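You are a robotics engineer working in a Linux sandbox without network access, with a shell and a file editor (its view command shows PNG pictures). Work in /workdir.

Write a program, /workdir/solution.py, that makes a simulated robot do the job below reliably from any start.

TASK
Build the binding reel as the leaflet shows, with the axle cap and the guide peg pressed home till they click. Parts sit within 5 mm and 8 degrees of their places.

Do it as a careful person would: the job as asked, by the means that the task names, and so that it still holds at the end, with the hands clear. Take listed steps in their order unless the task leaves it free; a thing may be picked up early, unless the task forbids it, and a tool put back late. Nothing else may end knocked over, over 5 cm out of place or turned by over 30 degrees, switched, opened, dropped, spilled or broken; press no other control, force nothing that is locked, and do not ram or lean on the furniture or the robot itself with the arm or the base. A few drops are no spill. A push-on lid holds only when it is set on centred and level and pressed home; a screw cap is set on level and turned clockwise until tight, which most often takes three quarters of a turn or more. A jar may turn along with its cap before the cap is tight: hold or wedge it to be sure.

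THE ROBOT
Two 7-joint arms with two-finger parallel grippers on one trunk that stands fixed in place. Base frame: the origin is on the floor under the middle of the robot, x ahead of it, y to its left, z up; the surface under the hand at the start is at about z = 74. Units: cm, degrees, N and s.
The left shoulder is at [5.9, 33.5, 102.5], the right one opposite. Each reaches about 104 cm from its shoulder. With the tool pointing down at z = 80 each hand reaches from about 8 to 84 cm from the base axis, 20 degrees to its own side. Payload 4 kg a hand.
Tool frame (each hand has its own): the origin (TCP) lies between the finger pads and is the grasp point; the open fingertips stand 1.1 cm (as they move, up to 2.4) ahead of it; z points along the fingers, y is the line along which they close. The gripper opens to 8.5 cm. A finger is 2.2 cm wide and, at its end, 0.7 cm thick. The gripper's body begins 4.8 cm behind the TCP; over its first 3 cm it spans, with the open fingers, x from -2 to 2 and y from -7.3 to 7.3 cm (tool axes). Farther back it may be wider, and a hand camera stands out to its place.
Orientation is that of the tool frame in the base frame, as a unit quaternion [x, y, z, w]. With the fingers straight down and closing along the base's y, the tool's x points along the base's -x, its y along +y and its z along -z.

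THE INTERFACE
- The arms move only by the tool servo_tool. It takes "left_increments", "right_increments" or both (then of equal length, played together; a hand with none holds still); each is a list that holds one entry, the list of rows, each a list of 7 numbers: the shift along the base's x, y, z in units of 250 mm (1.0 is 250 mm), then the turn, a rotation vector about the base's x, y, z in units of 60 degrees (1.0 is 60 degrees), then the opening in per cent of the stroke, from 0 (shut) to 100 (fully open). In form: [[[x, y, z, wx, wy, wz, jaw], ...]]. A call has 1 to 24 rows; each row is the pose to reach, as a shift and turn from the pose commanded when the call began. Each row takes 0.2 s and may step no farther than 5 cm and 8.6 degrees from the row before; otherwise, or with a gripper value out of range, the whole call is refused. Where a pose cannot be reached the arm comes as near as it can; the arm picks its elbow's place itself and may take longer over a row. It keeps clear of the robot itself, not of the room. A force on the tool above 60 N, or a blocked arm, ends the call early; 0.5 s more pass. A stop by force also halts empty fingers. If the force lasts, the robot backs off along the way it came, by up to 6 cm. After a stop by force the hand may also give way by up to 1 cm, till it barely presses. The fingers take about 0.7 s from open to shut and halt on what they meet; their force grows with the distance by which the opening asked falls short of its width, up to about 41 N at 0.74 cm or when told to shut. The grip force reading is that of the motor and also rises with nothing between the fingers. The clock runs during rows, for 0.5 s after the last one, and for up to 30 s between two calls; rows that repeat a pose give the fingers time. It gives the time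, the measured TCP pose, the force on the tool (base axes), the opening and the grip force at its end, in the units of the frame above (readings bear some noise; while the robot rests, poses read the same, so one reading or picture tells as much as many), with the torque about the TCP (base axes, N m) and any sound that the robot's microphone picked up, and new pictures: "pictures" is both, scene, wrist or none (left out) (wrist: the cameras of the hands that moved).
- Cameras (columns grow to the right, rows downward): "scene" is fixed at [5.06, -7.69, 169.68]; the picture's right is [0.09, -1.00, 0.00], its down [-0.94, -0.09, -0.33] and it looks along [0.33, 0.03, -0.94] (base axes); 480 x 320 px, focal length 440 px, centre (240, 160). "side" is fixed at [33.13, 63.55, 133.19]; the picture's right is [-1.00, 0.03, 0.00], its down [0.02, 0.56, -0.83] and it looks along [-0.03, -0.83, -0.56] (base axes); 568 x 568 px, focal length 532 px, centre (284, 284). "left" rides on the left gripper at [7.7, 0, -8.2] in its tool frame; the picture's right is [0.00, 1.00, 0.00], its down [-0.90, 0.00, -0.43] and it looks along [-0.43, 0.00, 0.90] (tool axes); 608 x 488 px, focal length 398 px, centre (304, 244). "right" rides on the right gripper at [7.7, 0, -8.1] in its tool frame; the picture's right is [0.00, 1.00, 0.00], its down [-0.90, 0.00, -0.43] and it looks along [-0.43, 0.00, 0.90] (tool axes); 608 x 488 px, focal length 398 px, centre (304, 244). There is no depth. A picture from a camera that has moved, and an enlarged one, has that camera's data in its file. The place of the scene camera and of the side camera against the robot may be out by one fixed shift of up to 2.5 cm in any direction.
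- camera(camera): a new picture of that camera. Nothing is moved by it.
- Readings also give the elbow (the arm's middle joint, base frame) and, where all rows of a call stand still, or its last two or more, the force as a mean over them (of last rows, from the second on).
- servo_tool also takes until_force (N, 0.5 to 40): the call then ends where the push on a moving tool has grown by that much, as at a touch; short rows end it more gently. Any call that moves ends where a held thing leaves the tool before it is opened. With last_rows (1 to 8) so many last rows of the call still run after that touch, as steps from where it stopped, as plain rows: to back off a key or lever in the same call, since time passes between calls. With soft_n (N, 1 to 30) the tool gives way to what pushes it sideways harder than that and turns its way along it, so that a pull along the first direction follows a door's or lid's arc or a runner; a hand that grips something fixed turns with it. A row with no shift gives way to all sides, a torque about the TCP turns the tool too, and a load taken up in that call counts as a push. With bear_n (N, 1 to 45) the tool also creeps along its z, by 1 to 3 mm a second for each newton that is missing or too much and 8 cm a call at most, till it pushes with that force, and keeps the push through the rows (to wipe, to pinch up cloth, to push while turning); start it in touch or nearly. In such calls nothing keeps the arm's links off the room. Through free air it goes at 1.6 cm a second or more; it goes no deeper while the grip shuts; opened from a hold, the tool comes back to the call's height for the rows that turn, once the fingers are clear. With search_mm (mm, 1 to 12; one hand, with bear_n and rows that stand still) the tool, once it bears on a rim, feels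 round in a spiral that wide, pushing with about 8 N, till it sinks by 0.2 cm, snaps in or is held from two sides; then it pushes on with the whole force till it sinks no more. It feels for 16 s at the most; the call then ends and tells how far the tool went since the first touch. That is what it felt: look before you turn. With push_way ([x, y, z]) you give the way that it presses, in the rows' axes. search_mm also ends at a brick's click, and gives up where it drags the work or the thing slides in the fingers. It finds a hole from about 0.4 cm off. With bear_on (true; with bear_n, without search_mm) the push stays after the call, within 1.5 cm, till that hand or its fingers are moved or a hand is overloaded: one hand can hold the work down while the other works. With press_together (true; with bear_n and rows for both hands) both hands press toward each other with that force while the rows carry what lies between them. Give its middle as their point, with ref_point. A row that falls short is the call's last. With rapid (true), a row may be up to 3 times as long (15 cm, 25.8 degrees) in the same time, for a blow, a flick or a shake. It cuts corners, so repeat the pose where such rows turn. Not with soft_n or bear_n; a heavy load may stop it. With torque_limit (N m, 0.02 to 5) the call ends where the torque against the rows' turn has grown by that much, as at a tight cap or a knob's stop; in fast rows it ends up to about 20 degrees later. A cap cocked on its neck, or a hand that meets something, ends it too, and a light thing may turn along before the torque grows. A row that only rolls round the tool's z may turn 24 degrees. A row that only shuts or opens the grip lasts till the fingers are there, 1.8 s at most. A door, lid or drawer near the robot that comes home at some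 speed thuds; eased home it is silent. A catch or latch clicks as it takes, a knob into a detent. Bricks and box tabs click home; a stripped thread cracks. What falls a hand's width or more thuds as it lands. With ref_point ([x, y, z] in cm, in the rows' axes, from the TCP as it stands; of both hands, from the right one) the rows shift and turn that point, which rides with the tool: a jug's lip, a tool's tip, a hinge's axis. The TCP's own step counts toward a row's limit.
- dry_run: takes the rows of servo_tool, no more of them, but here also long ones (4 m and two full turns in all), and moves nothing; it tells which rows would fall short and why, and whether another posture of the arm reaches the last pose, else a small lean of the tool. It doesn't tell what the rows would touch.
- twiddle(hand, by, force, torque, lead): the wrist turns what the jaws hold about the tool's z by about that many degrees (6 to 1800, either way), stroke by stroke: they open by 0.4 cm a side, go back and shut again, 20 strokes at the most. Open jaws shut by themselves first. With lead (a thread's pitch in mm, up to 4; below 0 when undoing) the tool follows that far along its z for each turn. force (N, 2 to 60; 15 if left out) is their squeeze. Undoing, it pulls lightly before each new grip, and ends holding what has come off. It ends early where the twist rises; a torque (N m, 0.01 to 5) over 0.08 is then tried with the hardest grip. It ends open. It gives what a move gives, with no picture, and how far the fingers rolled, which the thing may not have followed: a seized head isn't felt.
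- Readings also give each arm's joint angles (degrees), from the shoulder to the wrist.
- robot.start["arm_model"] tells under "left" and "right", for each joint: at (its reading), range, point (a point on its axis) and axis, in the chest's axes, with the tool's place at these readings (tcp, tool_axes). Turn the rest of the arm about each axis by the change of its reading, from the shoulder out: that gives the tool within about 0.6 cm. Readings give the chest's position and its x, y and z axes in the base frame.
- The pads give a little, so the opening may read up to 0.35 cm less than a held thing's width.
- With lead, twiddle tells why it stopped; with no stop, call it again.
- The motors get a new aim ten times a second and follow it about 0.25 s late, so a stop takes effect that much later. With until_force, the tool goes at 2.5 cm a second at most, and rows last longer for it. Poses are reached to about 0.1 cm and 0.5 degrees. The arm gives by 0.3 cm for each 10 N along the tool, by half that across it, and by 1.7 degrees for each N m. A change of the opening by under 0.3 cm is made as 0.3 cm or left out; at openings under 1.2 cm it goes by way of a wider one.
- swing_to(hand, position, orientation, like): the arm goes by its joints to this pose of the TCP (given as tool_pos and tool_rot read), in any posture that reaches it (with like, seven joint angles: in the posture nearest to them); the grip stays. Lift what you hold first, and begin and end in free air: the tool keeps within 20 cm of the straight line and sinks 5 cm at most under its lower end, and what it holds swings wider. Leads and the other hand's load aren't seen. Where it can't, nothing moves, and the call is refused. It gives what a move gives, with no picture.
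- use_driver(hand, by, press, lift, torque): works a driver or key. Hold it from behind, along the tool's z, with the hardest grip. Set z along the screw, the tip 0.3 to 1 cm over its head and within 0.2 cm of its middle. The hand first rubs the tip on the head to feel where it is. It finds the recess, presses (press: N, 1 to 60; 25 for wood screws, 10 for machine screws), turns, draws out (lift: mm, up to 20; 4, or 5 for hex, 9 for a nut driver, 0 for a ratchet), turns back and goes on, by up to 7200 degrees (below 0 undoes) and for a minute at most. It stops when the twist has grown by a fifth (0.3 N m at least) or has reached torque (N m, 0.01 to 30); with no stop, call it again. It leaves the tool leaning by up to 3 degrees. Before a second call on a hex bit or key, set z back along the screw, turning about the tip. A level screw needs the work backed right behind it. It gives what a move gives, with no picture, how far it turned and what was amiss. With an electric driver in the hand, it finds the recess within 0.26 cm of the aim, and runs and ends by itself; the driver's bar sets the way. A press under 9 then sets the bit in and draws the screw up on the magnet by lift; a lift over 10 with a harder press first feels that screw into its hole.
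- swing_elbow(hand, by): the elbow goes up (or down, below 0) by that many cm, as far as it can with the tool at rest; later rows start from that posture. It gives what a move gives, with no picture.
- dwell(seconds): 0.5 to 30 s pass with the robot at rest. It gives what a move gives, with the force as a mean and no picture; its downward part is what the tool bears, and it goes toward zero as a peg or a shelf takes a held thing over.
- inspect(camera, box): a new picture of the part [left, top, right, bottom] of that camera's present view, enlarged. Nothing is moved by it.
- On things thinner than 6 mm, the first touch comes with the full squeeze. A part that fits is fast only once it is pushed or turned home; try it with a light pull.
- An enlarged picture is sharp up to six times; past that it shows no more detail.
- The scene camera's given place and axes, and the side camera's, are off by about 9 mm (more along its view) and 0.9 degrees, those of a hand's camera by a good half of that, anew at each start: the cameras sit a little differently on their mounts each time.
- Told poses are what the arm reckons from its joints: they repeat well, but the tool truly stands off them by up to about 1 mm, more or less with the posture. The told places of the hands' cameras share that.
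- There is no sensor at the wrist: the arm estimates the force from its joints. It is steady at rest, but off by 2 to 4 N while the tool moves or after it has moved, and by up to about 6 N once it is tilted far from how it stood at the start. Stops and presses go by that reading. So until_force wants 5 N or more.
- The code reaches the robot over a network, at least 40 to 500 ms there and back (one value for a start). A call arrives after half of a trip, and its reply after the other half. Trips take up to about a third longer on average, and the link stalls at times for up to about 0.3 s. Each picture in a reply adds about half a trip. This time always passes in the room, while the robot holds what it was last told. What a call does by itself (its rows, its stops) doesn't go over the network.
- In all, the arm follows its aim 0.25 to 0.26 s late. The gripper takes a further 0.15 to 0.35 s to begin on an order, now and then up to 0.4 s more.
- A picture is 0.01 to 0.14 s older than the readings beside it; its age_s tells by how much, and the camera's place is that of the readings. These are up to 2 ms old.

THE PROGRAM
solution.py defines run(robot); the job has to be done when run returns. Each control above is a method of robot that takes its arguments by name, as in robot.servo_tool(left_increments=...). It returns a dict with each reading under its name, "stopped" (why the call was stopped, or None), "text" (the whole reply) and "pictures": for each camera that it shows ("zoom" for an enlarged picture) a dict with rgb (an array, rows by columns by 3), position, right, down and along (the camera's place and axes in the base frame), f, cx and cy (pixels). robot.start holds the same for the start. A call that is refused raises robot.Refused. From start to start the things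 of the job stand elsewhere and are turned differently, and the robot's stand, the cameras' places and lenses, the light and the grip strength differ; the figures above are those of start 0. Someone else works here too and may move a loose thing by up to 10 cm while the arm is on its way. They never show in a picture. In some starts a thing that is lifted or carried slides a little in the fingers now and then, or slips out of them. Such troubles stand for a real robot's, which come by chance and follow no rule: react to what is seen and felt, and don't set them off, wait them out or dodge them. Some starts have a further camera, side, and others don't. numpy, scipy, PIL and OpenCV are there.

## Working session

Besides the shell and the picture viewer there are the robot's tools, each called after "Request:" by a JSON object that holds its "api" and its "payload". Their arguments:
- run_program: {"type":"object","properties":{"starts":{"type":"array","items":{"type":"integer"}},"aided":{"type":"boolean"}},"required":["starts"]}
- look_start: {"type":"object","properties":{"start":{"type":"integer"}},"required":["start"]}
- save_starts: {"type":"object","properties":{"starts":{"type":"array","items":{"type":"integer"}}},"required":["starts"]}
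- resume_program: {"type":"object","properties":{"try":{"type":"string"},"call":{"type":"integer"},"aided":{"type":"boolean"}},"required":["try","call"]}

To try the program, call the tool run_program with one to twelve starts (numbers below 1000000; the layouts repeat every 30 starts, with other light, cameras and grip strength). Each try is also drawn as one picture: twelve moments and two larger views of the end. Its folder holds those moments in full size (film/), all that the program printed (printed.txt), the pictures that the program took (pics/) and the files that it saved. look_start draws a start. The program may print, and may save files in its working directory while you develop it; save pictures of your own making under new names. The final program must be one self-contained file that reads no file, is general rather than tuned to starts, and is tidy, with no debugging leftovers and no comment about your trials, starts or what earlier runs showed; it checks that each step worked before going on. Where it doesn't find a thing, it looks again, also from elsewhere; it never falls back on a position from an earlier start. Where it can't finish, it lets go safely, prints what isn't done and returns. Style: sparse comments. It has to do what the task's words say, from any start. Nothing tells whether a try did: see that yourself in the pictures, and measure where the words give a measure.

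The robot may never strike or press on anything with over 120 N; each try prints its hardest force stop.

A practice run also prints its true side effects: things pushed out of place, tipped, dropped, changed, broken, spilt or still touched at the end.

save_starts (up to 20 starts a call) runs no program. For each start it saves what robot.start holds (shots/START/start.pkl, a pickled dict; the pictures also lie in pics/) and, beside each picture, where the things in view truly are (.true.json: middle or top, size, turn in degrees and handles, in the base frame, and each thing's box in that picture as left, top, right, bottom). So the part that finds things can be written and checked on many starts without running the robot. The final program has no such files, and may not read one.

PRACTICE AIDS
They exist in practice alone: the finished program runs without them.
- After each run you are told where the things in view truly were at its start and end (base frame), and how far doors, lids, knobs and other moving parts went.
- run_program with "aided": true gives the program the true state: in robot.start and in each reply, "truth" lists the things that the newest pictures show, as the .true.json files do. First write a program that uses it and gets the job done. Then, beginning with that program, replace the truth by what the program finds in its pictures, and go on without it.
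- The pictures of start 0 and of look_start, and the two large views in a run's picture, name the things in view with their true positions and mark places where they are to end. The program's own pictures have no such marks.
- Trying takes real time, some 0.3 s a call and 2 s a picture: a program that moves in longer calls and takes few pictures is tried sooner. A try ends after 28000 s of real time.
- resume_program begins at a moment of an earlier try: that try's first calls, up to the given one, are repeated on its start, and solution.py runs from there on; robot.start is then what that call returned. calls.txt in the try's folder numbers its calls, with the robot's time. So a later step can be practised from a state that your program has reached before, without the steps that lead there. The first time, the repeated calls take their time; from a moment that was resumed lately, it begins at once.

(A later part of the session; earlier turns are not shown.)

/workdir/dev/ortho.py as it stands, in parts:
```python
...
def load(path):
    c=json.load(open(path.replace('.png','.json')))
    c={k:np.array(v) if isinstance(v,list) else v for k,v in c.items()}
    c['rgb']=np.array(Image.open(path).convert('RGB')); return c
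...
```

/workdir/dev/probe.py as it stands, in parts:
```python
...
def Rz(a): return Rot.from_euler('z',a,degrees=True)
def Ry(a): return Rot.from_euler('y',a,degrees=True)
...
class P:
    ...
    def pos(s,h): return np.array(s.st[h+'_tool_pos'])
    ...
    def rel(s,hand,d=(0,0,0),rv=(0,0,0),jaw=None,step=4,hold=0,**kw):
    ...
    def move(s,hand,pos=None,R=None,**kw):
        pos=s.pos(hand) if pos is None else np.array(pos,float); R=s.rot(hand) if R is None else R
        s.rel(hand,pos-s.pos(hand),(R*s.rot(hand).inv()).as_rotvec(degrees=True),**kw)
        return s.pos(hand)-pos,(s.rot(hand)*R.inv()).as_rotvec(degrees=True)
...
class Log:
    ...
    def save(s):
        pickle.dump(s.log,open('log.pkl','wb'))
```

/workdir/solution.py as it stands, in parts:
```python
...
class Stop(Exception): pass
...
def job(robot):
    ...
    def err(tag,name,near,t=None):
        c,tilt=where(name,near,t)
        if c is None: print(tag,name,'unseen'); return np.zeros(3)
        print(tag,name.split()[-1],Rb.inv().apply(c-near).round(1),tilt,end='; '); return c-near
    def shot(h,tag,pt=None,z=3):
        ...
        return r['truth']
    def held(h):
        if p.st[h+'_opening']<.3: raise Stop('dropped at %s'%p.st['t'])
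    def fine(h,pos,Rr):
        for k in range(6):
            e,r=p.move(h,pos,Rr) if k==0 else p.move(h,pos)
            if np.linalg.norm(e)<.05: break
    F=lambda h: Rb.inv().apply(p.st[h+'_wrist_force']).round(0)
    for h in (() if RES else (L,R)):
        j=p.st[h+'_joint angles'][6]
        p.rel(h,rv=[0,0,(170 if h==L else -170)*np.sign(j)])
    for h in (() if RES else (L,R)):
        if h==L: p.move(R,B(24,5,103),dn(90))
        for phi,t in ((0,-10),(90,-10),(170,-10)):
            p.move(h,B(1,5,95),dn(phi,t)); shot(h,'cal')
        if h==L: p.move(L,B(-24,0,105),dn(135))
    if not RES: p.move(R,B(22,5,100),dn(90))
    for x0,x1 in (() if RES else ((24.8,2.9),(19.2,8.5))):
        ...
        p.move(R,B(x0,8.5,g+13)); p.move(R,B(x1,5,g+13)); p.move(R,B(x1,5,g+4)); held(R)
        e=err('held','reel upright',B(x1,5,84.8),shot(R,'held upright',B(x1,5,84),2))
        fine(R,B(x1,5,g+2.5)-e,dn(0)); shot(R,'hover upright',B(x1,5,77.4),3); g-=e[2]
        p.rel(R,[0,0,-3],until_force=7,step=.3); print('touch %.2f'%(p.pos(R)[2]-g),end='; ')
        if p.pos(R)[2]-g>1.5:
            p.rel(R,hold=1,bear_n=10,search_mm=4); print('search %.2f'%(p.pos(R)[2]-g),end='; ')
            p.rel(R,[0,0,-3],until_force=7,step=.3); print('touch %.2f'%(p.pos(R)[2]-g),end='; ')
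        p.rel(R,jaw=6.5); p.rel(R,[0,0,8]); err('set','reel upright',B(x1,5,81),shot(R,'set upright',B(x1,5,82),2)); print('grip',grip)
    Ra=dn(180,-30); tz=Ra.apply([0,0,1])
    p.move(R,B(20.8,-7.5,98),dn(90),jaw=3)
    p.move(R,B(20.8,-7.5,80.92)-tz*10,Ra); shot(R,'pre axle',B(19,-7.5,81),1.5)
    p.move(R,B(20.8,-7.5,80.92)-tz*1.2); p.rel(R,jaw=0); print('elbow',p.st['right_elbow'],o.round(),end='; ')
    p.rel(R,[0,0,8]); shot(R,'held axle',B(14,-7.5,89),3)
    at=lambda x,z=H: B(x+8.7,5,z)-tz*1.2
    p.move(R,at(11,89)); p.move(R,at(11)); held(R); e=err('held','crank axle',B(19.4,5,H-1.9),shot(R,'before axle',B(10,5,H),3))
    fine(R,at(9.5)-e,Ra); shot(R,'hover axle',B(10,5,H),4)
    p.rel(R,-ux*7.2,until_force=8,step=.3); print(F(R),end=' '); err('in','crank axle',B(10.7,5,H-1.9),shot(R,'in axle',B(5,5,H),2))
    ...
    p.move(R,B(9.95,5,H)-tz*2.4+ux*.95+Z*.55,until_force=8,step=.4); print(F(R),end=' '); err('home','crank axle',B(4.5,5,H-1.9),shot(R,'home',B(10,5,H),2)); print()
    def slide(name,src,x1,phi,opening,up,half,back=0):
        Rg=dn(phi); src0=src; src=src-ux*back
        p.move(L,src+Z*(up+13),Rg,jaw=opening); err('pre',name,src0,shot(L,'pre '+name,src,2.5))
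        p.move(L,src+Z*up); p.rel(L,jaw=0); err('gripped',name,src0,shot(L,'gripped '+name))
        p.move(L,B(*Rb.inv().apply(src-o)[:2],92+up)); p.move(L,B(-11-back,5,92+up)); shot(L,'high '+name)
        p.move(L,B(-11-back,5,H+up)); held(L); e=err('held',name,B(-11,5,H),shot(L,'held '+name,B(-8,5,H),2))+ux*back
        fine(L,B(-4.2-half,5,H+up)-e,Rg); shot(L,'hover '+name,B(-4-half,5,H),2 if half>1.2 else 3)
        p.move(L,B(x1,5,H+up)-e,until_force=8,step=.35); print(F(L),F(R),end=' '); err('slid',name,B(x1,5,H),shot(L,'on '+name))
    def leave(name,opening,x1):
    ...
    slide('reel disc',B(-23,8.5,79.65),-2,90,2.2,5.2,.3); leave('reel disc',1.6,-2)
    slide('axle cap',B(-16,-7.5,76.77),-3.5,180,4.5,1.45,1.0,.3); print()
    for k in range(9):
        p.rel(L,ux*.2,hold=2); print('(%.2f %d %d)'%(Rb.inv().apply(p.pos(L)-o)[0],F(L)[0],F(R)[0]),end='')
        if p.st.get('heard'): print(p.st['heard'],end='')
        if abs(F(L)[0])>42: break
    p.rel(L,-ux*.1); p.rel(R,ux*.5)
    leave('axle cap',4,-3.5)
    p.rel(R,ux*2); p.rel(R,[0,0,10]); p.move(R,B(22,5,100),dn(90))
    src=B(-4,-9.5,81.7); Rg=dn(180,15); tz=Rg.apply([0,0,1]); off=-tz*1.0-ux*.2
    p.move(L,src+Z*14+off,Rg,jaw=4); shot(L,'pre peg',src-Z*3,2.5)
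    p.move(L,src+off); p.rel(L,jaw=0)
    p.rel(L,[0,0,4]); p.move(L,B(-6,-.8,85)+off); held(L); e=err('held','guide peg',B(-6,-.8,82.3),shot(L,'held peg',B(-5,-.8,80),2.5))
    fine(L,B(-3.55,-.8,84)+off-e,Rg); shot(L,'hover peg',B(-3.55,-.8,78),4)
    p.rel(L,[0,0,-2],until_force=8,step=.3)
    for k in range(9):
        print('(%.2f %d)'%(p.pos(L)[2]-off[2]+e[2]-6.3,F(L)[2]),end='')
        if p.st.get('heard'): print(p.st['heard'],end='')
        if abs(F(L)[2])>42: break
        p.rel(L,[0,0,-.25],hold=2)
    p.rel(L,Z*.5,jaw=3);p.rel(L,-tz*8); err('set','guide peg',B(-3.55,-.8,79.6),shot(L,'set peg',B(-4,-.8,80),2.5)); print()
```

```bash
cd /workdir; cat > dev/tagm.py <<'E'
import sys,pickle
from PIL import Image, ImageDraw
# usage: tagm.py run [-c cols] [-s scale] [-z|-f] tag...
def main():
    a=sys.argv[1:]; run=a.pop(0); cols=3; sc=1; kind=None
    while a[0].startswith('-'):
        o=a.pop(0)
        if o=='-c': cols=int(a.pop(0))
        if o=='-s': sc=float(a.pop(0))
        if o=='-z': kind='inspect'
        if o=='-f': kind='camera'
    L=pickle.load(open(f'/workdir/runs/{run}/log.pkl','rb')); ims=[]
    for i,(n,k,r) in enumerate(L):
        if (k.get('tag') in a or str(i) in a) and r.get('pictures') and kind in(None,n):
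            for c in r['pictures'].values(): ims.append((f"{i} {k.get('tag')}",c['rgb']))
    w,h=int(608*sc),int(488*sc); W=Image.new('RGB',(w*min(cols,len(ims)),h*((len(ims)+cols-1)//cols)))
    for i,(t,im) in enumerate(ims):
        im=Image.fromarray(im); s=min(w/im.width,h/im.height); im=im.resize((int(im.width*s),int(im.height*s)),Image.LANCZOS)
        ImageDraw.Draw(im).text((4,4),t,fill=(255,255,0)); W.paste(im,((i%cols)*w,(i//cols)*h))
    W.save('/tmp/m.png')
main()
E
python3 dev/tagm.py 013_start2 -c 2 'hover axle' 'in axle'
```

```text
(no output)
```

View /tmp/m.png

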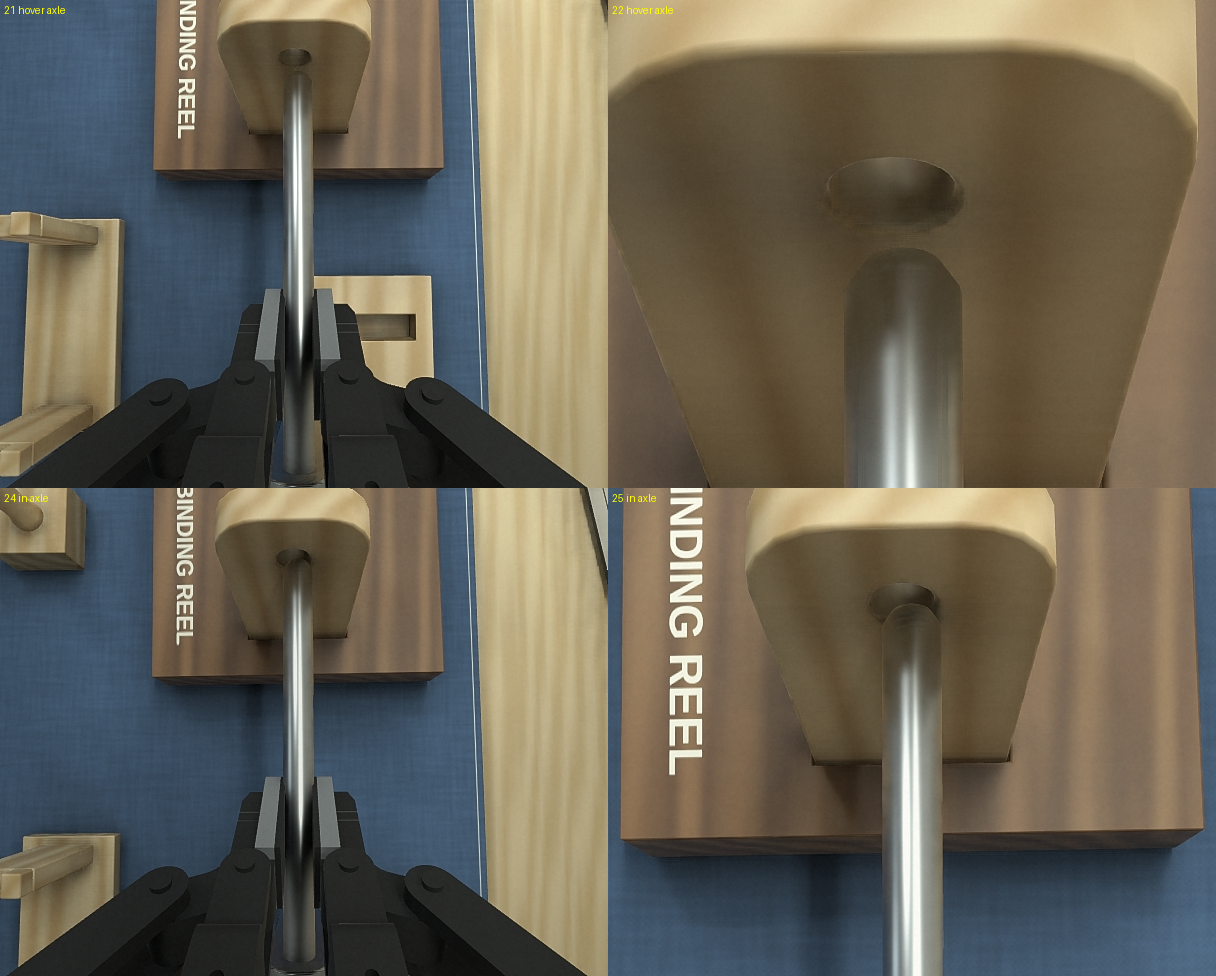

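```bash
cd /workdir
python3 - <<'E'
import pickle,numpy as np
s=pickle.load(open('shots/0/start.pkl','rb'))
m=s['arm_model']; print(m.keys())
for k,v in m['right'].items(): print(k,v)
print({k:(v if k!='rgb' else v.shape) for k,v in s['pictures']['right'].items()})
print([k for k in s])
for i in range(0,30,4):
    s=pickle.load(open(f'shots/{i}/start.pkl','rb')); print(i,s['chest position'],s['right_tool_pos'],s['left_tool_pos'],s['pictures']['right']['f'],s['pictures']['left']['f'],s['pictures']['scene']['f'],s['pictures']['scene']['position'],s['pictures']['right']['rgb'].shape,s['pictures']['scene']['rgb'].shape)
E
```

```text
dict_keys(['left', 'right'])
at [-9.0, 17.5, -45.42, 82.68, 12.41, 84.93, 143.82]
range [[-175.0, 175.0], [-126.0, 126.0], [-175.0, 175.0], [2.0, 145.0], [-175.0, 175.0], [-117.0, 117.0], [-175.0, 175.0]]
point [[6.0, -33.0, -12.84], [5.92, -33.53, 0.0], [12.07, -35.15, 20.06], [17.96, -35.63, 40.26], [34.36, -22.87, 38.57], [42.87, -16.62, 37.64], [42.86, -16.6, 20.89]]
axis [[0.0, 0.0, 1.0], [0.1564, 0.9877, 0.0], [-0.297, 0.047, -0.9537], [-0.5611, 0.7995, 0.2142], [-0.8041, -0.5879, 0.0879], [-0.5902, 0.8073, 0.0], [-0.0003, -0.0003, 1.0]]
slides [False, False, False, False, False, False, False]
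tcp [42.87, -16.6, 6.69]
tool_axes [[-1.0, 0.0001, -0.0003], [0.0001, 1.0, 0.0003], [0.0003, 0.0003, -1.0]]
{'position': array([ 35.18, -16.63, 117.25]), 'right': array([1.1e-03, 1.0e+00, 9.0e-04]), 'down': array([ 0.9022, -0.0013,  0.4312]), 'along': array([ 4.312e-01,  3.000e-04, -9.022e-01]), 'f': 398.0, 'cx': 304.0, 'cy': 244.0, 'age_s': 0.039, 'rgb': (488, 608, 3)}
['stopped', 'text', 't', 'left_tool_pos', 'left_tool_rot', 'left_wrist_force', 'left_ft_torque', 'left_opening', 'left_grasp_force', 'left_joint angles', 'left_elbow', 'right_tool_pos', 'right_tool_rot', 'right_wrist_force', 'right_ft_torque', 'right_opening', 'right_grasp_force', 'right_joint angles', 'right_elbow', 'chest position', 'chest axes', 'pictures', 'arm_model']
0 [0.01, 0.01, 102.47] [42.86, -16.61, 109.16] [43.34, 15.44, 106.89] 398.0 398.0 439.6 [  5.06  -7.69 169.68] (488, 608, 3) (320, 480, 3)
4 [-0.0, -0.01, 102.48] [51.23, -18.22, 100.07] [48.97, 23.59, 102.59] 398.0 398.0 366.4 [ 22.08 -12.72 169.76] (488, 608, 3) (320, 480, 3)
8 [0.01, -0.02, 102.47] [49.16, -23.09, 103.23] [49.51, 22.42, 100.98] 398.0 398.0 439.6 [  8.29  12.03 203.12] (488, 608, 3) (320, 480, 3)
12 [-0.0, -0.01, 102.49] [44.2, -12.49, 108.38] [49.22, 23.02, 101.58] 398.0 398.0 424.6 [ 29.44  -7.05 168.83] (488, 608, 3) (320, 480, 3)
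16 [0.0, -0.0, 102.48] [46.63, -27.79, 102.63] [43.53, 14.9, 105.66] 398.0 398.0 439.6 [ 11.39  -9.87 169.75] (488, 608, 3) (320, 480, 3)
20 [-0.0, -0.0, 102.49] [44.7, -10.84, 103.5] [41.31, 20.12, 107.57] 398.0 398.0 439.6 [ 69.5   14.53 168.8 ] (488, 608, 3) (320, 480, 3)
24 [0.02, -0.0, 102.49] [51.33, -17.76, 100.44] [48.56, 24.37, 104.52] 398.0 398.0 302.2 [ 20.63  13.72 171.61] (488, 608, 3) (320, 480, 3)
28 [-0.02, -0.01, 102.49] [41.11, -20.6, 110.05] [44.72, 10.84, 103.33] 398.0 398.0 432.8 [ 61.19  -8.44 176.53] (488, 608, 3) (320, 480, 3)
```

```bash
cd /workdir; python3 - <<'E'
import pickle,numpy as np
L=pickle.load(open('runs/013_start2/log.pkl','rb'))
for i,(n,k,r) in enumerate(L[:34]):
    if n=='servo_tool' and 'right_increments' in k: print(i,r['right_tool_pos'],r['right_joint angles'],r['right_elbow'])
L=pickle.load(open('runs/012_start4/log.pkl','rb'))
for i,(n,k,r) in enumerate(L[:150]):
    if n=='servo_tool' and 'left_increments' in k and i%2: print(i,r['left_tool_pos'],r['left_joint angles'],r['left_elbow'])
print(L[0][2]['arm_model']['left'])
E
```

```text
5 [38.85, -19.34, 98.05] [16.0, 11.1, -7.7, 107.1, 1.8, 62.0, -23.3] [13.81, -31.3, 143.79]
6 [38.98, -24.28, 89.54] [-49.2, 31.5, -51.4, 121.2, -9.7, 39.9, 100.5] [19.51, -49.79, 138.61]
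9 [38.84, -19.84, 81.89] [-36.0, 41.6, -44.7, 126.7, -6.7, 21.4, 96.4] [27.9, -49.79, 134.21]
10 [38.84, -19.84, 81.93] [-36.0, 41.5, -44.7, 126.8, -6.8, 21.3, 96.4] [27.78, -49.79, 134.3]
11 [38.9, -19.88, 90.04] [-43.1, 30.3, -52.7, 122.1, -11.0, 36.5, 94.4] [20.7, -47.81, 139.0]
14 [51.39, -18.65, 89.93] [-29.3, 40.6, -43.9, 99.2, -4.6, 46.2, 87.6] [29.2, -46.9, 134.71]
15 [51.32, -18.55, 85.68] [-28.3, 44.8, -42.4, 101.8, -3.0, 40.0, 88.8] [31.49, -47.51, 132.71]
18 [51.51, -17.29, 85.53] [-25.6, 44.5, -41.4, 101.3, -2.8, 39.5, 86.8] [31.99, -46.31, 132.8]
19 [51.33, -17.05, 85.61] [-25.5, 44.4, -41.5, 101.6, -2.9, 39.4, 86.7] [32.01, -46.2, 132.79]
20 [51.41, -17.15, 85.51] [-25.6, 44.6, -41.5, 101.5, -2.8, 39.4, 86.8] [32.11, -46.28, 132.7]
23 [51.36, -10.09, 85.5] [-15.3, 44.3, -39.4, 100.4, -4.1, 35.7, 80.1] [33.91, -41.27, 132.9]
26 [51.28, -9.95, 85.5] [-15.2, 44.3, -39.4, 100.5, -4.1, 35.5, 80.0] [33.91, -41.27, 132.9]
27 [51.42, -14.03, 92.47] [-23.0, 37.8, -43.3, 97.1, -6.0, 47.4, 82.4] [29.1, -43.61, 135.99]
30 [51.44, -20.97, 92.41] [-32.2, 38.2, -44.2, 97.0, -5.5, 51.7, 89.5] [27.29, -47.31, 135.78]
31 [51.32, -18.09, 87.13] [-27.3, 43.0, -42.1, 100.7, -3.9, 42.3, 88.1] [30.87, -46.58, 133.49]
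1 [48.94, 23.57, 102.61] [9.4, 19.2, -3.9, 86.9, 1.2, 74.0, -3.7] [19.71, 31.31, 142.19]
93 [56.33, 19.16, 97.81] [19.3, 31.8, 7.2, 75.8, -4.2, 72.7, -10.0] [27.18, 26.21, 138.21]
97 [56.21, 19.22, 84.84] [18.7, 39.9, 6.1, 87.4, -5.2, 53.1, -9.1] [31.8, 24.81, 134.71]
99 [56.26, 19.16, 97.33] [19.0, 31.9, 6.6, 76.5, -3.9, 71.8, -10.3] [27.31, 26.29, 138.19]
105 [52.29, 4.9, 89.74] [34.2, 38.8, 5.1, 78.9, -3.2, 62.6, -26.6] [28.09, 18.6, 135.21]
109 [52.02, -1.51, 89.75] [39.4, 43.0, 5.0, 70.5, -3.4, 66.8, -32.3] [28.51, 15.19, 133.21]
111 [52.04, -1.48, 89.79] [39.4, 43.0, 4.9, 70.5, -3.4, 66.8, -32.3] [28.51, 15.19, 133.21]
115 [40.43, 24.78, 92.08] [37.0, 16.0, 30.0, 115.3, -10.9, 50.9, -89.3] [15.9, 26.31, 142.81]
119 [40.43, 24.66, 79.01] [28.2, 32.2, 20.3, 124.0, -24.4, 27.4, -76.9] [26.2, 22.82, 138.0]
121 [40.41, 24.61, 92.66] [38.3, 15.8, 31.0, 114.4, -10.3, 52.4, -90.2] [15.58, 26.2, 142.9]
127 [52.38, 6.05, 85.33] [44.3, 42.6, 24.9, 84.0, -19.7, 57.7, -102.9] [26.9, 13.41, 133.2]
129 [52.32, 6.04, 85.32] [44.3, 42.6, 24.8, 84.1, -19.7, 57.6, -102.8] [26.9, 13.39, 133.3]
135 [52.07, 0.29, 93.41] [48.8, 40.9, 26.2, 70.6, -17.8, 72.2, -111.0] [24.8, 12.49, 134.11]
141 [56.38, 23.2, 84.81] [15.0, 39.0, 6.7, 89.2, -5.4, 52.0, -4.5] [31.79, 26.69, 135.11]
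145 [52.59, 11.3, 97.15] [28.4, 31.0, 5.8, 78.5, -3.0, 70.6, -20.6] [25.3, 23.19, 138.51]
147 [52.47, 11.34, 89.76] [28.0, 35.1, 5.2, 86.0, -3.5, 59.0, -20.1] [27.59, 22.09, 136.89]
{'at': [-14.07, 23.73, -39.0, 85.94, 15.16, 75.68, 153.69], 'range': [[-175.0, 175.0], [-126.0, 126.0], [-175.0, 175.0], [2.0, 145.0], [-175.0, 175.0], [-117.0, 117.0], [-175.0, 175.0]], 'point': [[6.0, 33.0, -12.84], [5.87, 33.52, 0.0], [13.93, 36.2, 19.26], [21.9, 37.69, 38.68], [39.77, 28.17, 33.69], [48.96, 23.6, 31.07], [48.96, 23.59, 14.33]], 'axis': [[0.0, 0.0, -1.0], [-0.2431, 0.97, 0.0], [0.3903, 0.0978, 0.9155], [0.3699, 0.8939, -0.2532], [0.8686, -0.4294, -0.2471], [0.4432, 0.8964, 0.0001], [0.0003, 0.0, -1.0]], 'slides': [False, False, False, False, False, False, False], 'tcp': [48.96, 23.59, 0.12], 'tool_axes': [[-1.0, 0.0, -0.0003], [0.0, 1.0, 0.0], [0.0003, 0.0, -1.0]]}
```

```bash
mkdir -p /workdir/src; cd /workdir; cp solution.py dev/probe_full.py; cat >> dev/probe.py <<'E'

def posture(robot,hand,p,R):
    m=robot.start['arm_model'][hand] if 'arm_model' in robot.start else None
    s=1 if hand=='right' else -1
    S=np.array([5.9,-33.5*s,102.48]); L1,L2,L3=42.08,31.43,30.95
    d=p-L3*R.apply([0,0,1])-S; D=np.linalg.norm(d)
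    az=np.degrees(np.arctan2(d[1],d[0]))
    j4=180-np.degrees(np.arccos((L1**2+L2**2-D*D)/(2*L1*L2)))
    j2=np.degrees(np.arccos(d[2]/D)-np.arccos((L1**2+D*D-L2**2)/(2*L1*D)))
    a,b,c=((Rz(az)*Ry(j2+j4)).inv()*R*Rz(180)).as_euler('ZYZ',degrees=True)
    return [s*az,j2,0,j4,-s*a,b,-s*c]
E
python3 - <<'E'
s=open('/workdir/solution.py').read()
a=s.index("    Ra=dn(180,-30)"); b=s.index("    def slide(")
s=s[:a]+'''    def swing(h,pos,Rr):
        q=posture(robot,h,pos,Rr); t0=p.st['t']
        p.st=robot.swing_to(hand=h,position=list(pos),orientation=list(Rr.as_quat()),like=[float(x) for x in q])
        print('swing',np.round(q),p.st[h+'_joint angles'],p.st[h+'_elbow'],(p.pos(h)-pos).round(2),round(p.st['t']-t0,1),p.st['stopped'])
    J=lambda h: print(p.st[h+'_joint angles'],p.st[h+'_elbow'])
    def look(h,tgt,az,el,D,up=10):
        Rr=dn(az,el+up-25.5); d=Rb.apply([np.cos(np.radians(az)),np.sin(np.radians(az)),0])*np.sin(np.radians(el))+Z*np.cos(np.radians(el))
        return tgt+d*D-Rr.apply([7.7,0,-8.15]),Rr
    Ra=dn(180,-25); tz=Ra.apply([0,0,1])
    p.move(R,B(20.8,-7.5,98),dn(90),jaw=3)
    swing(R,B(20.8,-7.5,80.92)-tz*14,Ra); shot(R,'pre axle',B(19,-7.5,81),1.5)
    p.move(R,B(20.8,-7.5,80.92)-tz*1.2); p.rel(R,jaw=0); J(R)
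    p.rel(R,[0,0,8]); shot(R,'held axle',B(14,-7.5,89),3)
    at=lambda x,z=H: B(x+8.7,5,z)-tz*1.2
    p.move(R,at(11,89)); p.move(R,at(11)); J(R); held(R); e=err('held','crank axle',B(19.4,5,H-1.9),shot(R,'before axle',B(10,5,H),3))
    e=e-Rb.apply([0,-.08,.17])
    p.rel(L,jaw=0); ps,Rr=look(L,B(9,5,H),260,45,28); swing(L,ps,Rr)
    fine(R,at(9.5)-e,Ra); shot(R,'hover axle',B(10,5,H),4); shot(L,'hover axle',B(10,5,H),4)
    p.rel(R,-ux*1.2,step=.2); shot(R,'entry axle',B(10,5,H),4); shot(L,'entry axle',B(10,5,H),3)
    p.rel(R,-ux*4.2,step=.3); shot(L,'mid axle',B(6,5,H),3)
    p.rel(R,-ux*1.8,until_force=8,step=.2); J(R); print(F(R),end=' '); err('in','crank axle',B(10.7,5,H-1.9),shot(R,'in axle',B(5,5,H),2)); shot(L,'in axle',B(6,5,H),2)
    p.rel(R,jaw=3); p.rel(R,-tz*8); shot(R,'released axle',B(9,5,H),2)
    Ra=dn(180,-55); tz=Ra.apply([0,0,1])
    p.rel(R,ux*7,jaw=0); swing(R,B(20,5,H+10),Ra)
    con=lambda x: B(x,5,H)-tz*2.4-Ra.apply([1.1,0,0])
    p.move(R,con(17.5)); J(R); shot(R,'brace',B(15,5,H),2); shot(L,'brace',B(12,5,H),2)
    p.move(R,con(10.0),until_force=8,step=.4); J(R); print(F(R),end=' '); err('home','crank axle',B(4.5,5,H-1.9),shot(R,'home',B(-2,5,H),2)); shot(L,'home',B(6,5,H),2); print()
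    swing(L,B(-19,5,100),dn(90))
'''+s[b:]
s=s.replace("shot(L,'hover '+name,B(-4-half,5,H),2 if half>1.2 else 3)","shot(L,'hover '+name,B(-4-half,5,H),2 if half>1.2 else 3); shot(R,'hover '+name,B(-4-half,5,H),3)")
s=s.replace("shot(L,'on '+name))","shot(L,'on '+name)); shot(R,'on '+name,B(-2,5,H),2.5)")
s=s.replace("p.rel(R,ux*2); p.rel(R,[0,0,10]); p.move(R,B(22,5,100),dn(90))","p.rel(R,ux*2); p.rel(R,[0,0,12]); swing(R,*look(R,B(-3.55,-.8,78),310,45,28))")
s=s.replace("shot(L,'hover peg',B(-3.55,-.8,78),4)","shot(L,'hover peg',B(-3.55,-.8,78),4); shot(R,'hover peg',B(-3.55,-.8,79),4)")
s+="    shot(R,'end',B(0,5,82),2)\n"
open('/workdir/solution.py','w').write(s)
E
```

```text
(no output)
```

Request:
{"api": "resume_program", "payload": {"try": "runs/011_start2", "call": 57, "aided": true}}

```text
start 2: the program ran to its end; ended at 153 s after 68 calls; force stops 0; side effects: reel axle is still touched; picture: runs/014_start2/film.png
truly, at the start (base frame, cm): reel base middle [51.1, 0.7, 76.1], turned -89.0 degrees; reel upright middle [54.9, -17.5, 80.8], turned -89.0 degrees; reel upright middle [54.9, -23.1, 80.8], turned -89.0 degrees; crank axle middle [38.9, -19.0, 79.0], turned -88.0 degrees; reel disc middle [54.3, 24.7, 79.6], turned 3.0 degrees; reel disc middle [54.3, 20.7, 79.6], turned 3.0 degrees; coral binding roll middle [38.3, 25.5, 78.3], turned 65.0 degrees; axle cap middle [38.4, 17.5, 76.8], turned 170.0 degrees; guide peg middle [36.5, 5.5, 79.0], turned -89.0 degrees; disc holder middle [54.3, 22.7, 76.1], turned -89.0 degrees; roll rest middle [38.3, 21.5, 75.3], turned -89.0 degrees; axle rest middle [38.9, -17.5, 78.0], turned -89.0 degrees; upright holder middle [54.9, -20.3, 75.6], turned -89.0 degrees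; blue project board middle [46.1, 1.6, 74.4], turned -89.0 degrees; peg holder middle [36.5, 5.5, 75.8], turned -89.0 degrees
truly, at the end (base frame, cm): reel base middle [51.0, 3.8, 76.1], turned -89.0 degrees; reel upright middle [51.2, -3.8, 81.0], turned -89.0 degrees; reel upright middle [51.1, 1.7, 81.5], turned -89.0 degrees; crank axle middle [51.3, -6.0, 82.5], turned -108.0 degrees; reel disc middle [54.3, 24.7, 79.7], turned 150.0 degrees; reel disc middle [45.9, 14.2, 79.3], turned -179.0 degrees; coral binding roll middle [38.3, 25.5, 78.3], turned 66.0 degrees; axle cap middle [38.4, 17.5, 76.8], turned 169.0 degrees; guide peg middle [36.5, 5.5, 79.0], turned -89.0 degrees; upright holder middle [54.9, -20.3, 75.6], turned -89.0 degrees; axle rest middle [38.8, -17.5, 78.0], turned -89.0 degrees; disc holder middle [54.3, 22.7, 76.1], turned -89.0 degrees; blue project board middle [46.1, 1.6, 74.4], turned -89.0 degrees; roll rest middle [38.3, 21.5, 75.3], turned -89.0 degrees; peg holder middle [36.5, 5.5, 75.8], turned -89.0 degrees; binding reel leaflet middle [80.2, -0.7, 87.3], turned -79.0 degrees
swing [ -8.  15.   0. 119. -31.  55. 119.] [-10.8, 14.7, -1.5, 118.7, -30.2, 55.2, 119.2] [16.39, -35.5, 143.19] [ 0.01 -0.01  0.01] 8.1 None
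[-6.0, 30.1, -7.8, 127.3, -44.9, 30.8, 130.9] [26.88, -35.8, 138.88]
[0.0, 35.2, -2.2, 102.2, -33.5, 47.4, 113.3] [30.31, -33.5, 136.9]
held axle [-0.  -0.1  0.1] 90; swing [ 60.  20.   0.  96.  31.  48. 112.] [57.2, 19.7, -3.3, 96.9, 32.1, 48.5, 110.6] [14.1, 21.4, 142.07] [ 0.02 -0.02 -0.01] 9.4 None
[11.1, 35.9, -2.0, 100.5, -34.6, 43.3, 103.4] [30.3, -28.8, 136.6]
[-0. -0.  2.] in axle [0.1 0.1 0. ] 90; swing [-13.  38.   0. 100. -57.  73. 137.] [-14.7, 38.1, -2.1, 99.8, -55.2, 72.1, 136.5] [31.0, -40.1, 135.58] [ 0.05 -0.01 -0.05] 2.2 None
[-15.2, 48.8, -2.7, 102.0, -58.7, 64.9, 148.0] [36.42, -41.79, 130.22]
[-11.5, 48.2, -5.2, 103.9, -62.2, 60.2, 146.9] [36.59, -39.82, 130.6]
[ 0. -1.  2.] MOVED reel base [1.  5.  0.2] [-2.1  4.9  0.2] 135.1
home axle [ 3.2  0.1 -0.2] 85; 
swing [ 16.  24.   0.  85.   0.  71. -17.] [16.4, 23.4, 1.6, 85.4, -0.6, 71.3, -15.5] [22.2, 28.8, 141.1] [-0.02 -0.03  0.04] 8.1 None
pre disc [ 0.  -0.  -0.1] 90; gripped disc [ 0.1 -0.  -0.1] 90; !! stopped in row 3 (left hand): the held thing left the tool; the commanded p
STOP dropped at 152.7
```

```bash
cd /workdir; python3 dev/tagm.py 014_start2 -c 4 -s .66 'hover axle' 'in axle' 'brace' 'home'
```

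```text
(no output)
```

View /tmp/m.png

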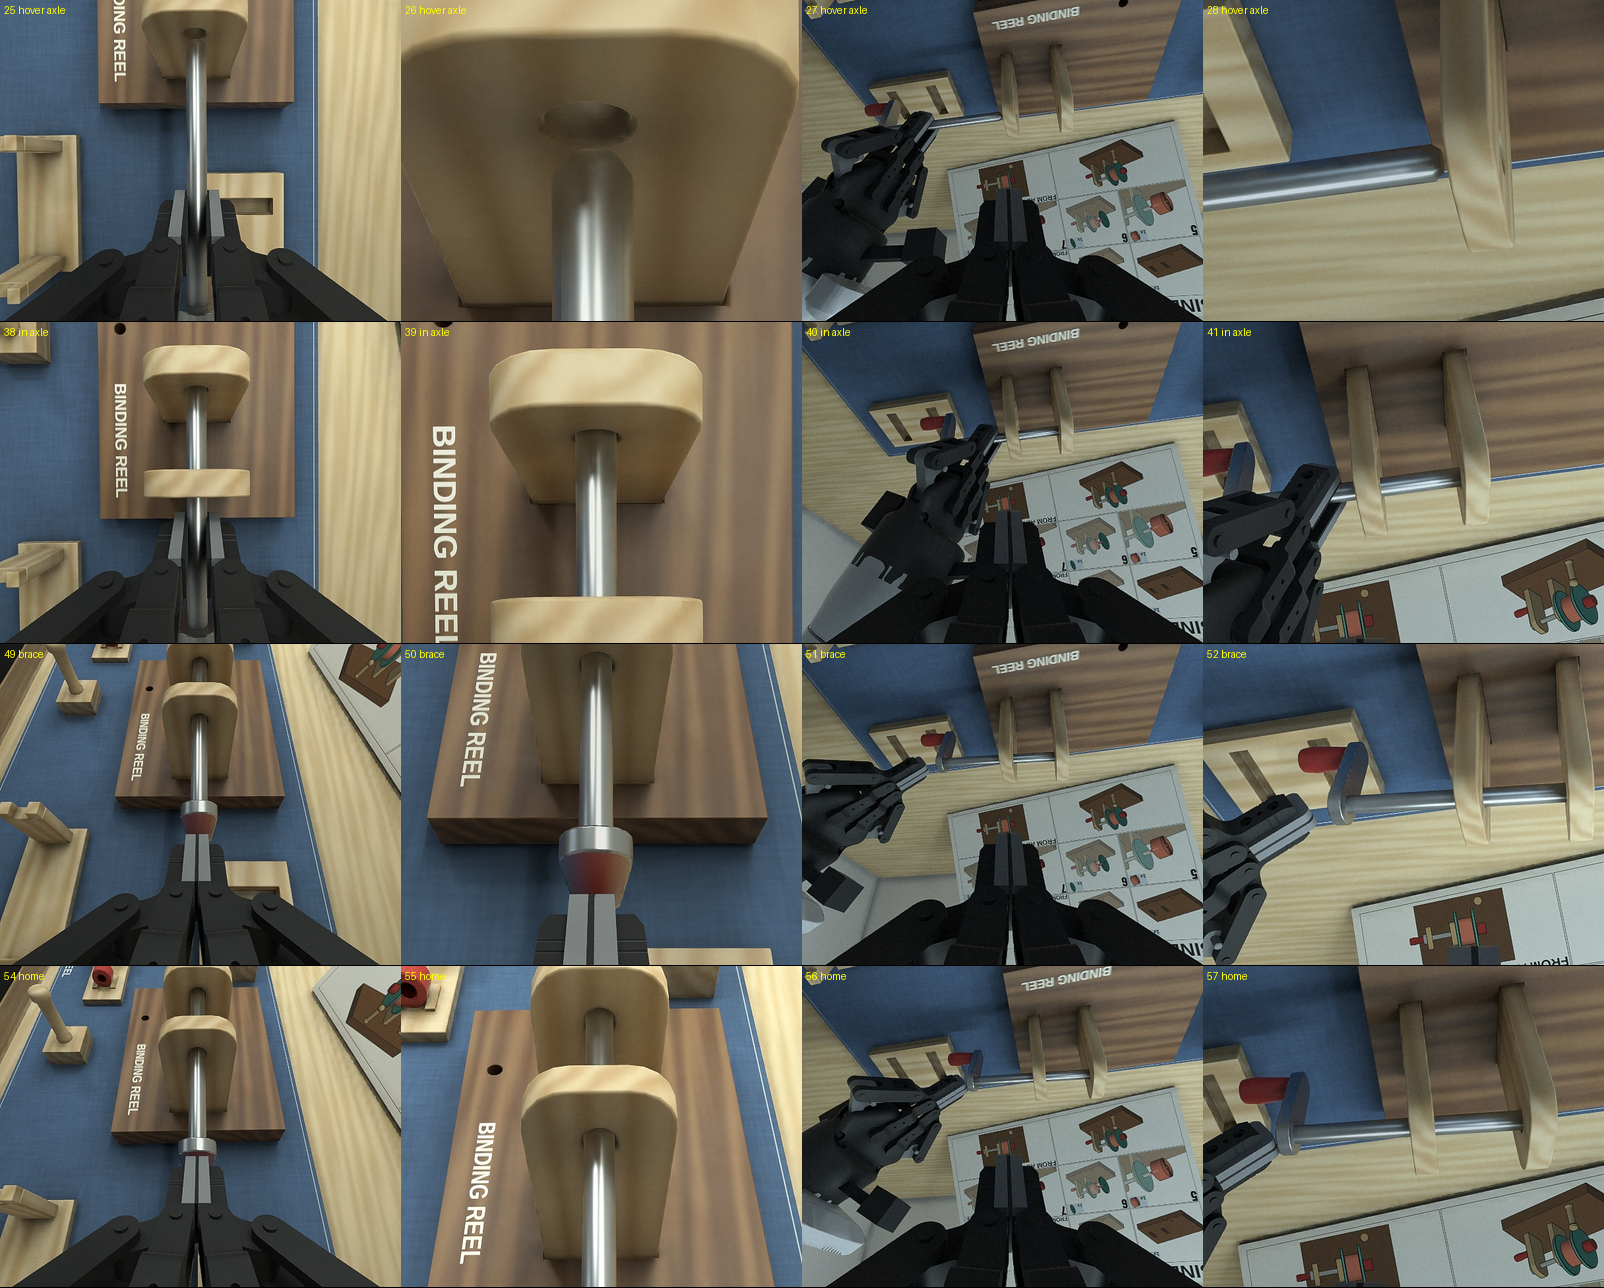

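```bash
cd /workdir; python3 - <<'E'
import pickle,numpy as np
L=pickle.load(open('runs/014_start2/log.pkl','rb'))
for i,(n,k,r) in enumerate(L):
    if 24<i<62:
        if n=='camera': print(i,k.get('tag'),[(x['name'][-6:],x['centre'],x['tilt']) for x in r['truth'] if x['name'] in('crank axle','reel upright') ])
        if n=='servo_tool' and 'right_increments' in k: print(i,'  ',r['right_tool_pos'],r['right_wrist_force'])
print([x for x in L[54][2]['truth'] if x['name']=='crank axle'])
E
```

```text
25 hover axle [('pright', [51.2, -6.8, 81.0], 0), ('pright', [51.2, -1.3, 81.0], 0), ('k axle', [51.4, -16.2, 82.7], 90)]
27 hover axle [('pright', [51.2, -6.8, 81.0], 0), ('pright', [51.2, -1.3, 81.0], 0), ('k axle', [51.4, -16.2, 82.8], 90)]
29    [51.34, -15.85, 85.75] [0.9, 0.0, 0.3]
30 entry axle [('pright', [51.2, -6.7, 81.0], 2), ('pright', [51.2, -1.3, 81.0], 0), ('k axle', [51.4, -15.1, 82.8], 90)]
32 entry axle [('pright', [51.2, -6.7, 81.0], 1), ('pright', [51.2, -1.3, 81.0], 0), ('k axle', [51.4, -15.1, 82.8], 90)]
34    [51.29, -11.68, 85.73] [0.1, -1.0, 0.9]
35 mid axle [('pright', [51.2, -6.7, 81.0], 2), ('pright', [51.2, -1.3, 81.0], 0), ('k axle', [51.3, -10.9, 82.7], 90)]
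37    [51.2, -9.85, 85.72] [-0.4, 0.2, 1.7]
38 in axle [('pright', [51.2, -6.7, 81.0], 2), ('pright', [51.2, -1.3, 81.0], 0), ('k axle', [51.3, -9.1, 82.7], 90)]
40 in axle [('pright', [51.2, -6.7, 81.0], 2), ('pright', [51.2, -1.3, 81.0], 0), ('k axle', [51.3, -9.1, 82.7], 90)]
42    [51.2, -9.87, 85.72] [-0.4, 0.3, 1.7]
43    [51.34, -13.25, 93.02] [-1.2, -0.4, 0.6]
44 released axle [('pright', [51.2, -7.0, 81.0], 2), ('pright', [51.2, -1.6, 81.5], 3), ('k axle', [51.3, -9.4, 82.5], 84)]
46    [51.39, -20.22, 92.98] [-0.4, 0.5, 0.8]
48    [51.29, -18.41, 85.14] [-0.9, 0.4, 2.2]
49 brace [('pright', [51.2, -7.0, 81.0], 2), ('pright', [51.2, -1.6, 81.5], 3), ('k axle', [51.3, -9.4, 82.5], 84)]
51 brace [('pright', [51.2, -7.0, 81.0], 2), ('pright', [51.2, -1.6, 81.5], 3), ('k axle', [51.3, -9.4, 82.5], 84)]
53    [51.33, -14.06, 85.15] [-1.3, -0.2, 1.6]
54 home [('pright', [51.2, -3.8, 81.0], 1), ('pright', [51.1, 1.7, 81.5], 1), ('k axle', [51.3, -6.0, 82.5], 85)]
56 home [('pright', [51.2, -3.8, 81.0], 1), ('pright', [51.1, 1.7, 81.5], 1), ('k axle', [51.3, -6.0, 82.5], 85)]
60 pre reel disc [('pright', [51.2, -3.8, 81.0], 1), ('pright', [51.1, 1.7, 81.5], 1), ('k axle', [51.3, -6.0, 82.5], 85)]
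[{'name': 'crank axle', 'centre': [51.3, -6.0, 82.5], 'size': [5.9, 2.1, 16.8], 'yaw': -102.0, 'tilt': 85, 'foot_top_z': [78.8, 86.3]}]
```

View /workdir/runs/014_start2/film.png

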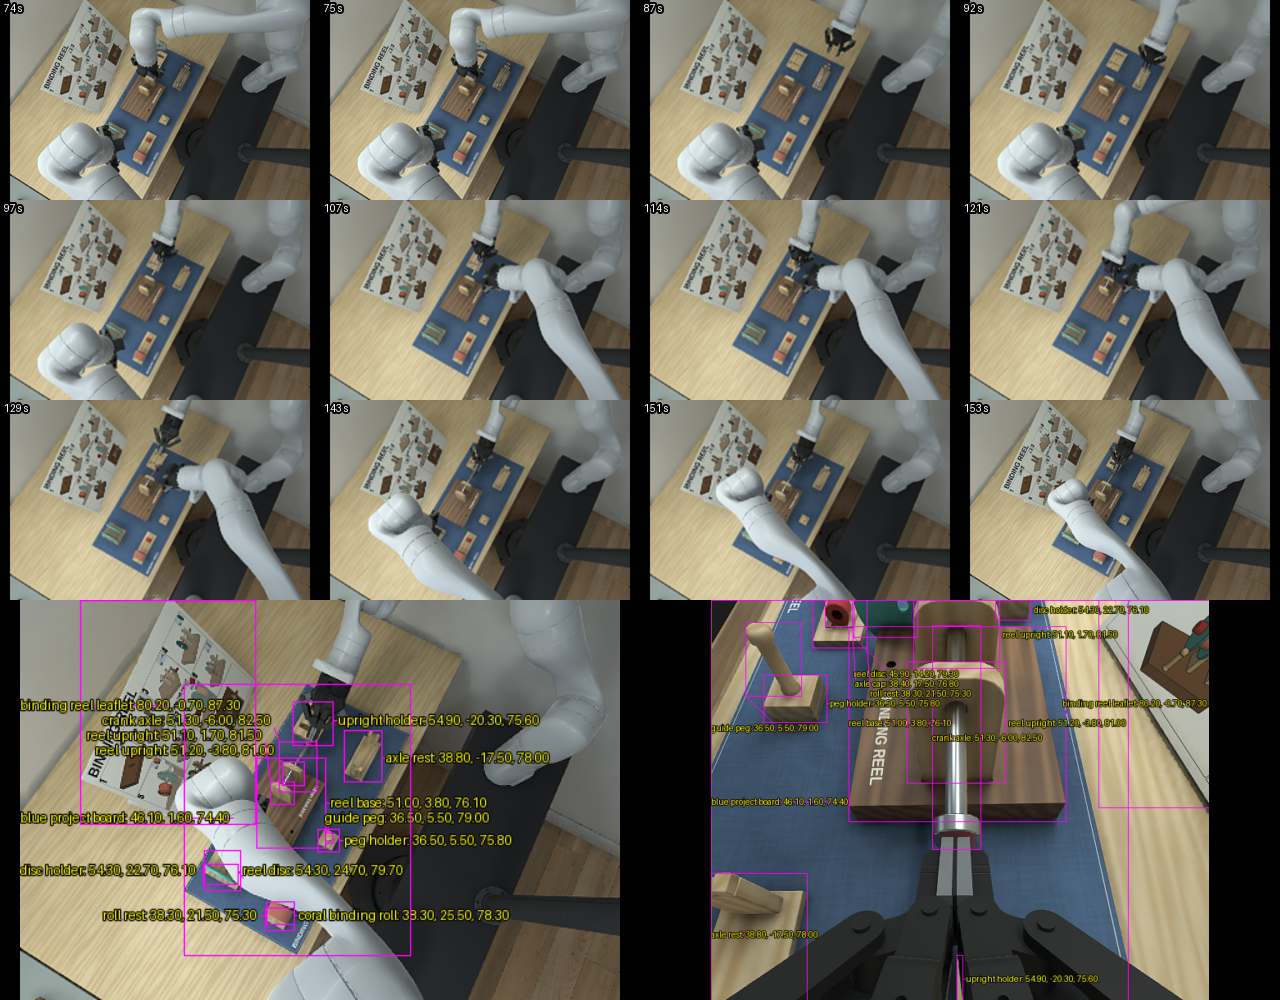

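```bash
cd /workdir; cp solution.py dev/probe_full.py
python3 - <<'E'
s=open('/workdir/dev/probe_full.py').read()
a=s.index("    for h in (() if RES else (L,R)):\n        j=p.st"); b=s.index("    def swing("); c=s.index("    Ra=dn(180,-25)")
s=s[:a]+s[b:c]+'''    p.rel(L,jaw=0); swing(L,*look(L,B(20,-7.5,83),250,55,30))
    swing(R,B(26,-7.5,98),dn(180,-20))
    for name,t,pt in (('hub0',0,(26.0,79.4)),('hub30',-30,(25.75,79.7)),('hub45',-45,(25.45,80.1)),('handle',-25,(27.3,75.95))):
        Ra=dn(180,t); tz=Ra.apply([0,0,1]); g=B(pt[0],-7.5,pt[1])-tz*2.35
        p.move(R,g-tz*9,Ra,jaw=4.2); err(name,'crank axle',B(20.5,-7.5,79.02)); p.move(R,g); shot(L,'at '+name,B(25,-7.5,80),4)
        p.rel(R,jaw=0); print(p.st['right_opening'],p.st['right_grasp_force'],end=' '); err('grip','crank axle',B(20.5,-7.5,79.02))
        p.rel(R,Z*3); err('lift','crank axle',B(20.5,-7.5,82.02)); shot(R,'lift '+name); shot(L,'lift '+name,B(20,-7.5,83),1.8)
        p.rel(R,Z*8); p.rel(R,-Z*8); p.rel(R,ux*8); p.rel(R,-ux*8); robot.dwell(seconds=10); err('after','crank axle',B(20.5,-7.5,82.02)); print(F(R)); shot(L,'after '+name,B(20,-7.5,83),1.8)
        p.move(R,g); p.rel(R,jaw=4.2); p.rel(R,-tz*9)
'''
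open('/workdir/solution.py','w').write(s)
E
```

```text
(no output)
```

Request:
{"api": "run_program", "payload": {"starts": [2], "aided": true}}

```text
start 2: the program ran to its end; ended at 123 s after 95 calls; force stops 1, the hardest at 67 N; side effects: none; picture: runs/015_start2/film.png
truly, at the start (base frame, cm): reel base middle [51.1, 0.7, 76.1], turned -89.0 degrees; reel upright middle [54.9, -17.5, 80.8], turned -89.0 degrees; reel upright middle [54.9, -23.1, 80.8], turned -89.0 degrees; crank axle middle [38.9, -19.0, 79.0], turned -88.0 degrees; reel disc middle [54.3, 24.7, 79.6], turned 3.0 degrees; reel disc middle [54.3, 20.7, 79.6], turned 3.0 degrees; coral binding roll middle [38.3, 25.5, 78.3], turned 65.0 degrees; axle cap middle [38.4, 17.5, 76.8], turned 170.0 degrees; guide peg middle [36.5, 5.5, 79.0], turned -89.0 degrees; disc holder middle [54.3, 22.7, 76.1], turned -89.0 degrees; roll rest middle [38.3, 21.5, 75.3], turned -89.0 degrees; axle rest middle [38.9, -17.5, 78.0], turned -89.0 degrees; upright holder middle [54.9, -20.3, 75.6], turned -89.0 degrees; blue project board middle [46.1, 1.6, 74.4], turned -89.0 degrees; peg holder middle [36.5, 5.5, 75.8], turned -89.0 degrees
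truly, at the end (base frame, cm): reel base middle [51.1, 0.7, 76.1], turned -89.0 degrees; reel upright middle [54.9, -17.5, 80.8], turned -89.0 degrees; reel upright middle [54.9, -23.1, 80.8], turned -89.0 degrees; crank axle middle [38.7, -18.5, 79.2], turned -65.0 degrees; reel disc middle [54.3, 24.7, 79.6], turned 3.0 degrees; reel disc middle [54.3, 20.7, 79.6], turned 3.0 degrees; coral binding roll middle [38.3, 25.5, 78.3], turned 65.0 degrees; axle cap middle [38.4, 17.5, 76.8], turned 170.0 degrees; guide peg middle [36.5, 5.5, 79.0], turned -89.0 degrees; axle rest middle [38.6, -14.2, 78.0], turned -86.0 degrees; upright holder middle [54.9, -20.3, 75.6], turned -89.0 degrees; peg holder middle [36.5, 5.5, 75.8], turned -89.0 degrees; blue project board middle [46.1, 1.6, 74.4], turned -89.0 degrees; roll rest middle [38.3, 21.5, 75.3], turned -89.0 degrees
swing [ 88.  22.   0. 104.  51.  50.  79.] [85.8, 21.7, -2.3, 105.2, 52.0, 50.0, 77.4] [7.7, 17.5, 141.6] [ 0.02 -0.02 -0.03] 6.8 None
swing [ -3.   9.   0. 113. -23.  61. 105.] [-4.1, 9.2, -0.4, 113.4, -22.8, 61.1, 106.3] [12.71, -34.01, 144.01] [ 0.03  0.04 -0.01] 2.8 None
hub0 axle [-0.  0. -0.] 90; 2.03 29.0 grip axle [-0.  0. -0.] 90; lift axle [-0.   0.   0.1] 90; after axle [-0.   0.  -0.2] 92; [-0. -1. -1.]
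hub30 axle [-0.  0. -0.] 90; 2.09 29.4 grip axle [-0.  0. -0.] 90; lift axle [-0.   0.   0.1] 90; after axle [-0.  0. -0.] 90; [ 0. -1. -0.]
hub45 axle [-0.  0. -0.] 90; !! stopped in row 3 (right hand): the arm was blocked; the commanded pose is n
0.0 23.4 grip axle [-0.4  0.2 -0. ] 90; lift axle [-0.4  0.2 -3. ] 90; !! stopped in row 3 (right hand): the arm was blocked (forearm on something ou
after axle [-0.4  0.2 -3. ] 90; [ 0. -1.  1.]
!! stopped in row 2 (right hand): the force on the tool passed its limit at 67
handle axle [-0.1  0.  -0. ] 90; 1.57 28.7 grip axle [-0.1 -0.1 -0. ] 90; lift axle [-0.4 -0.2 -1.5] 101; MOVED axle rest [18.7 -7.6  2.2] [15.7 -7.8  3.2] 108.2
after axle [-0.4 -0.2 -1.9] 104; [ 0. -0. -1.]
```

```bash
cd /workdir; r=$(ls runs | tail -1); python3 dev/tagm.py $r -c 4 -s .66 -z 'at hub0' 'at hub30' 'at hub45' 'at handle' 'after hub0' 'after hub30' 'after hub45' 'after handle'
```

```text
(no output)
```

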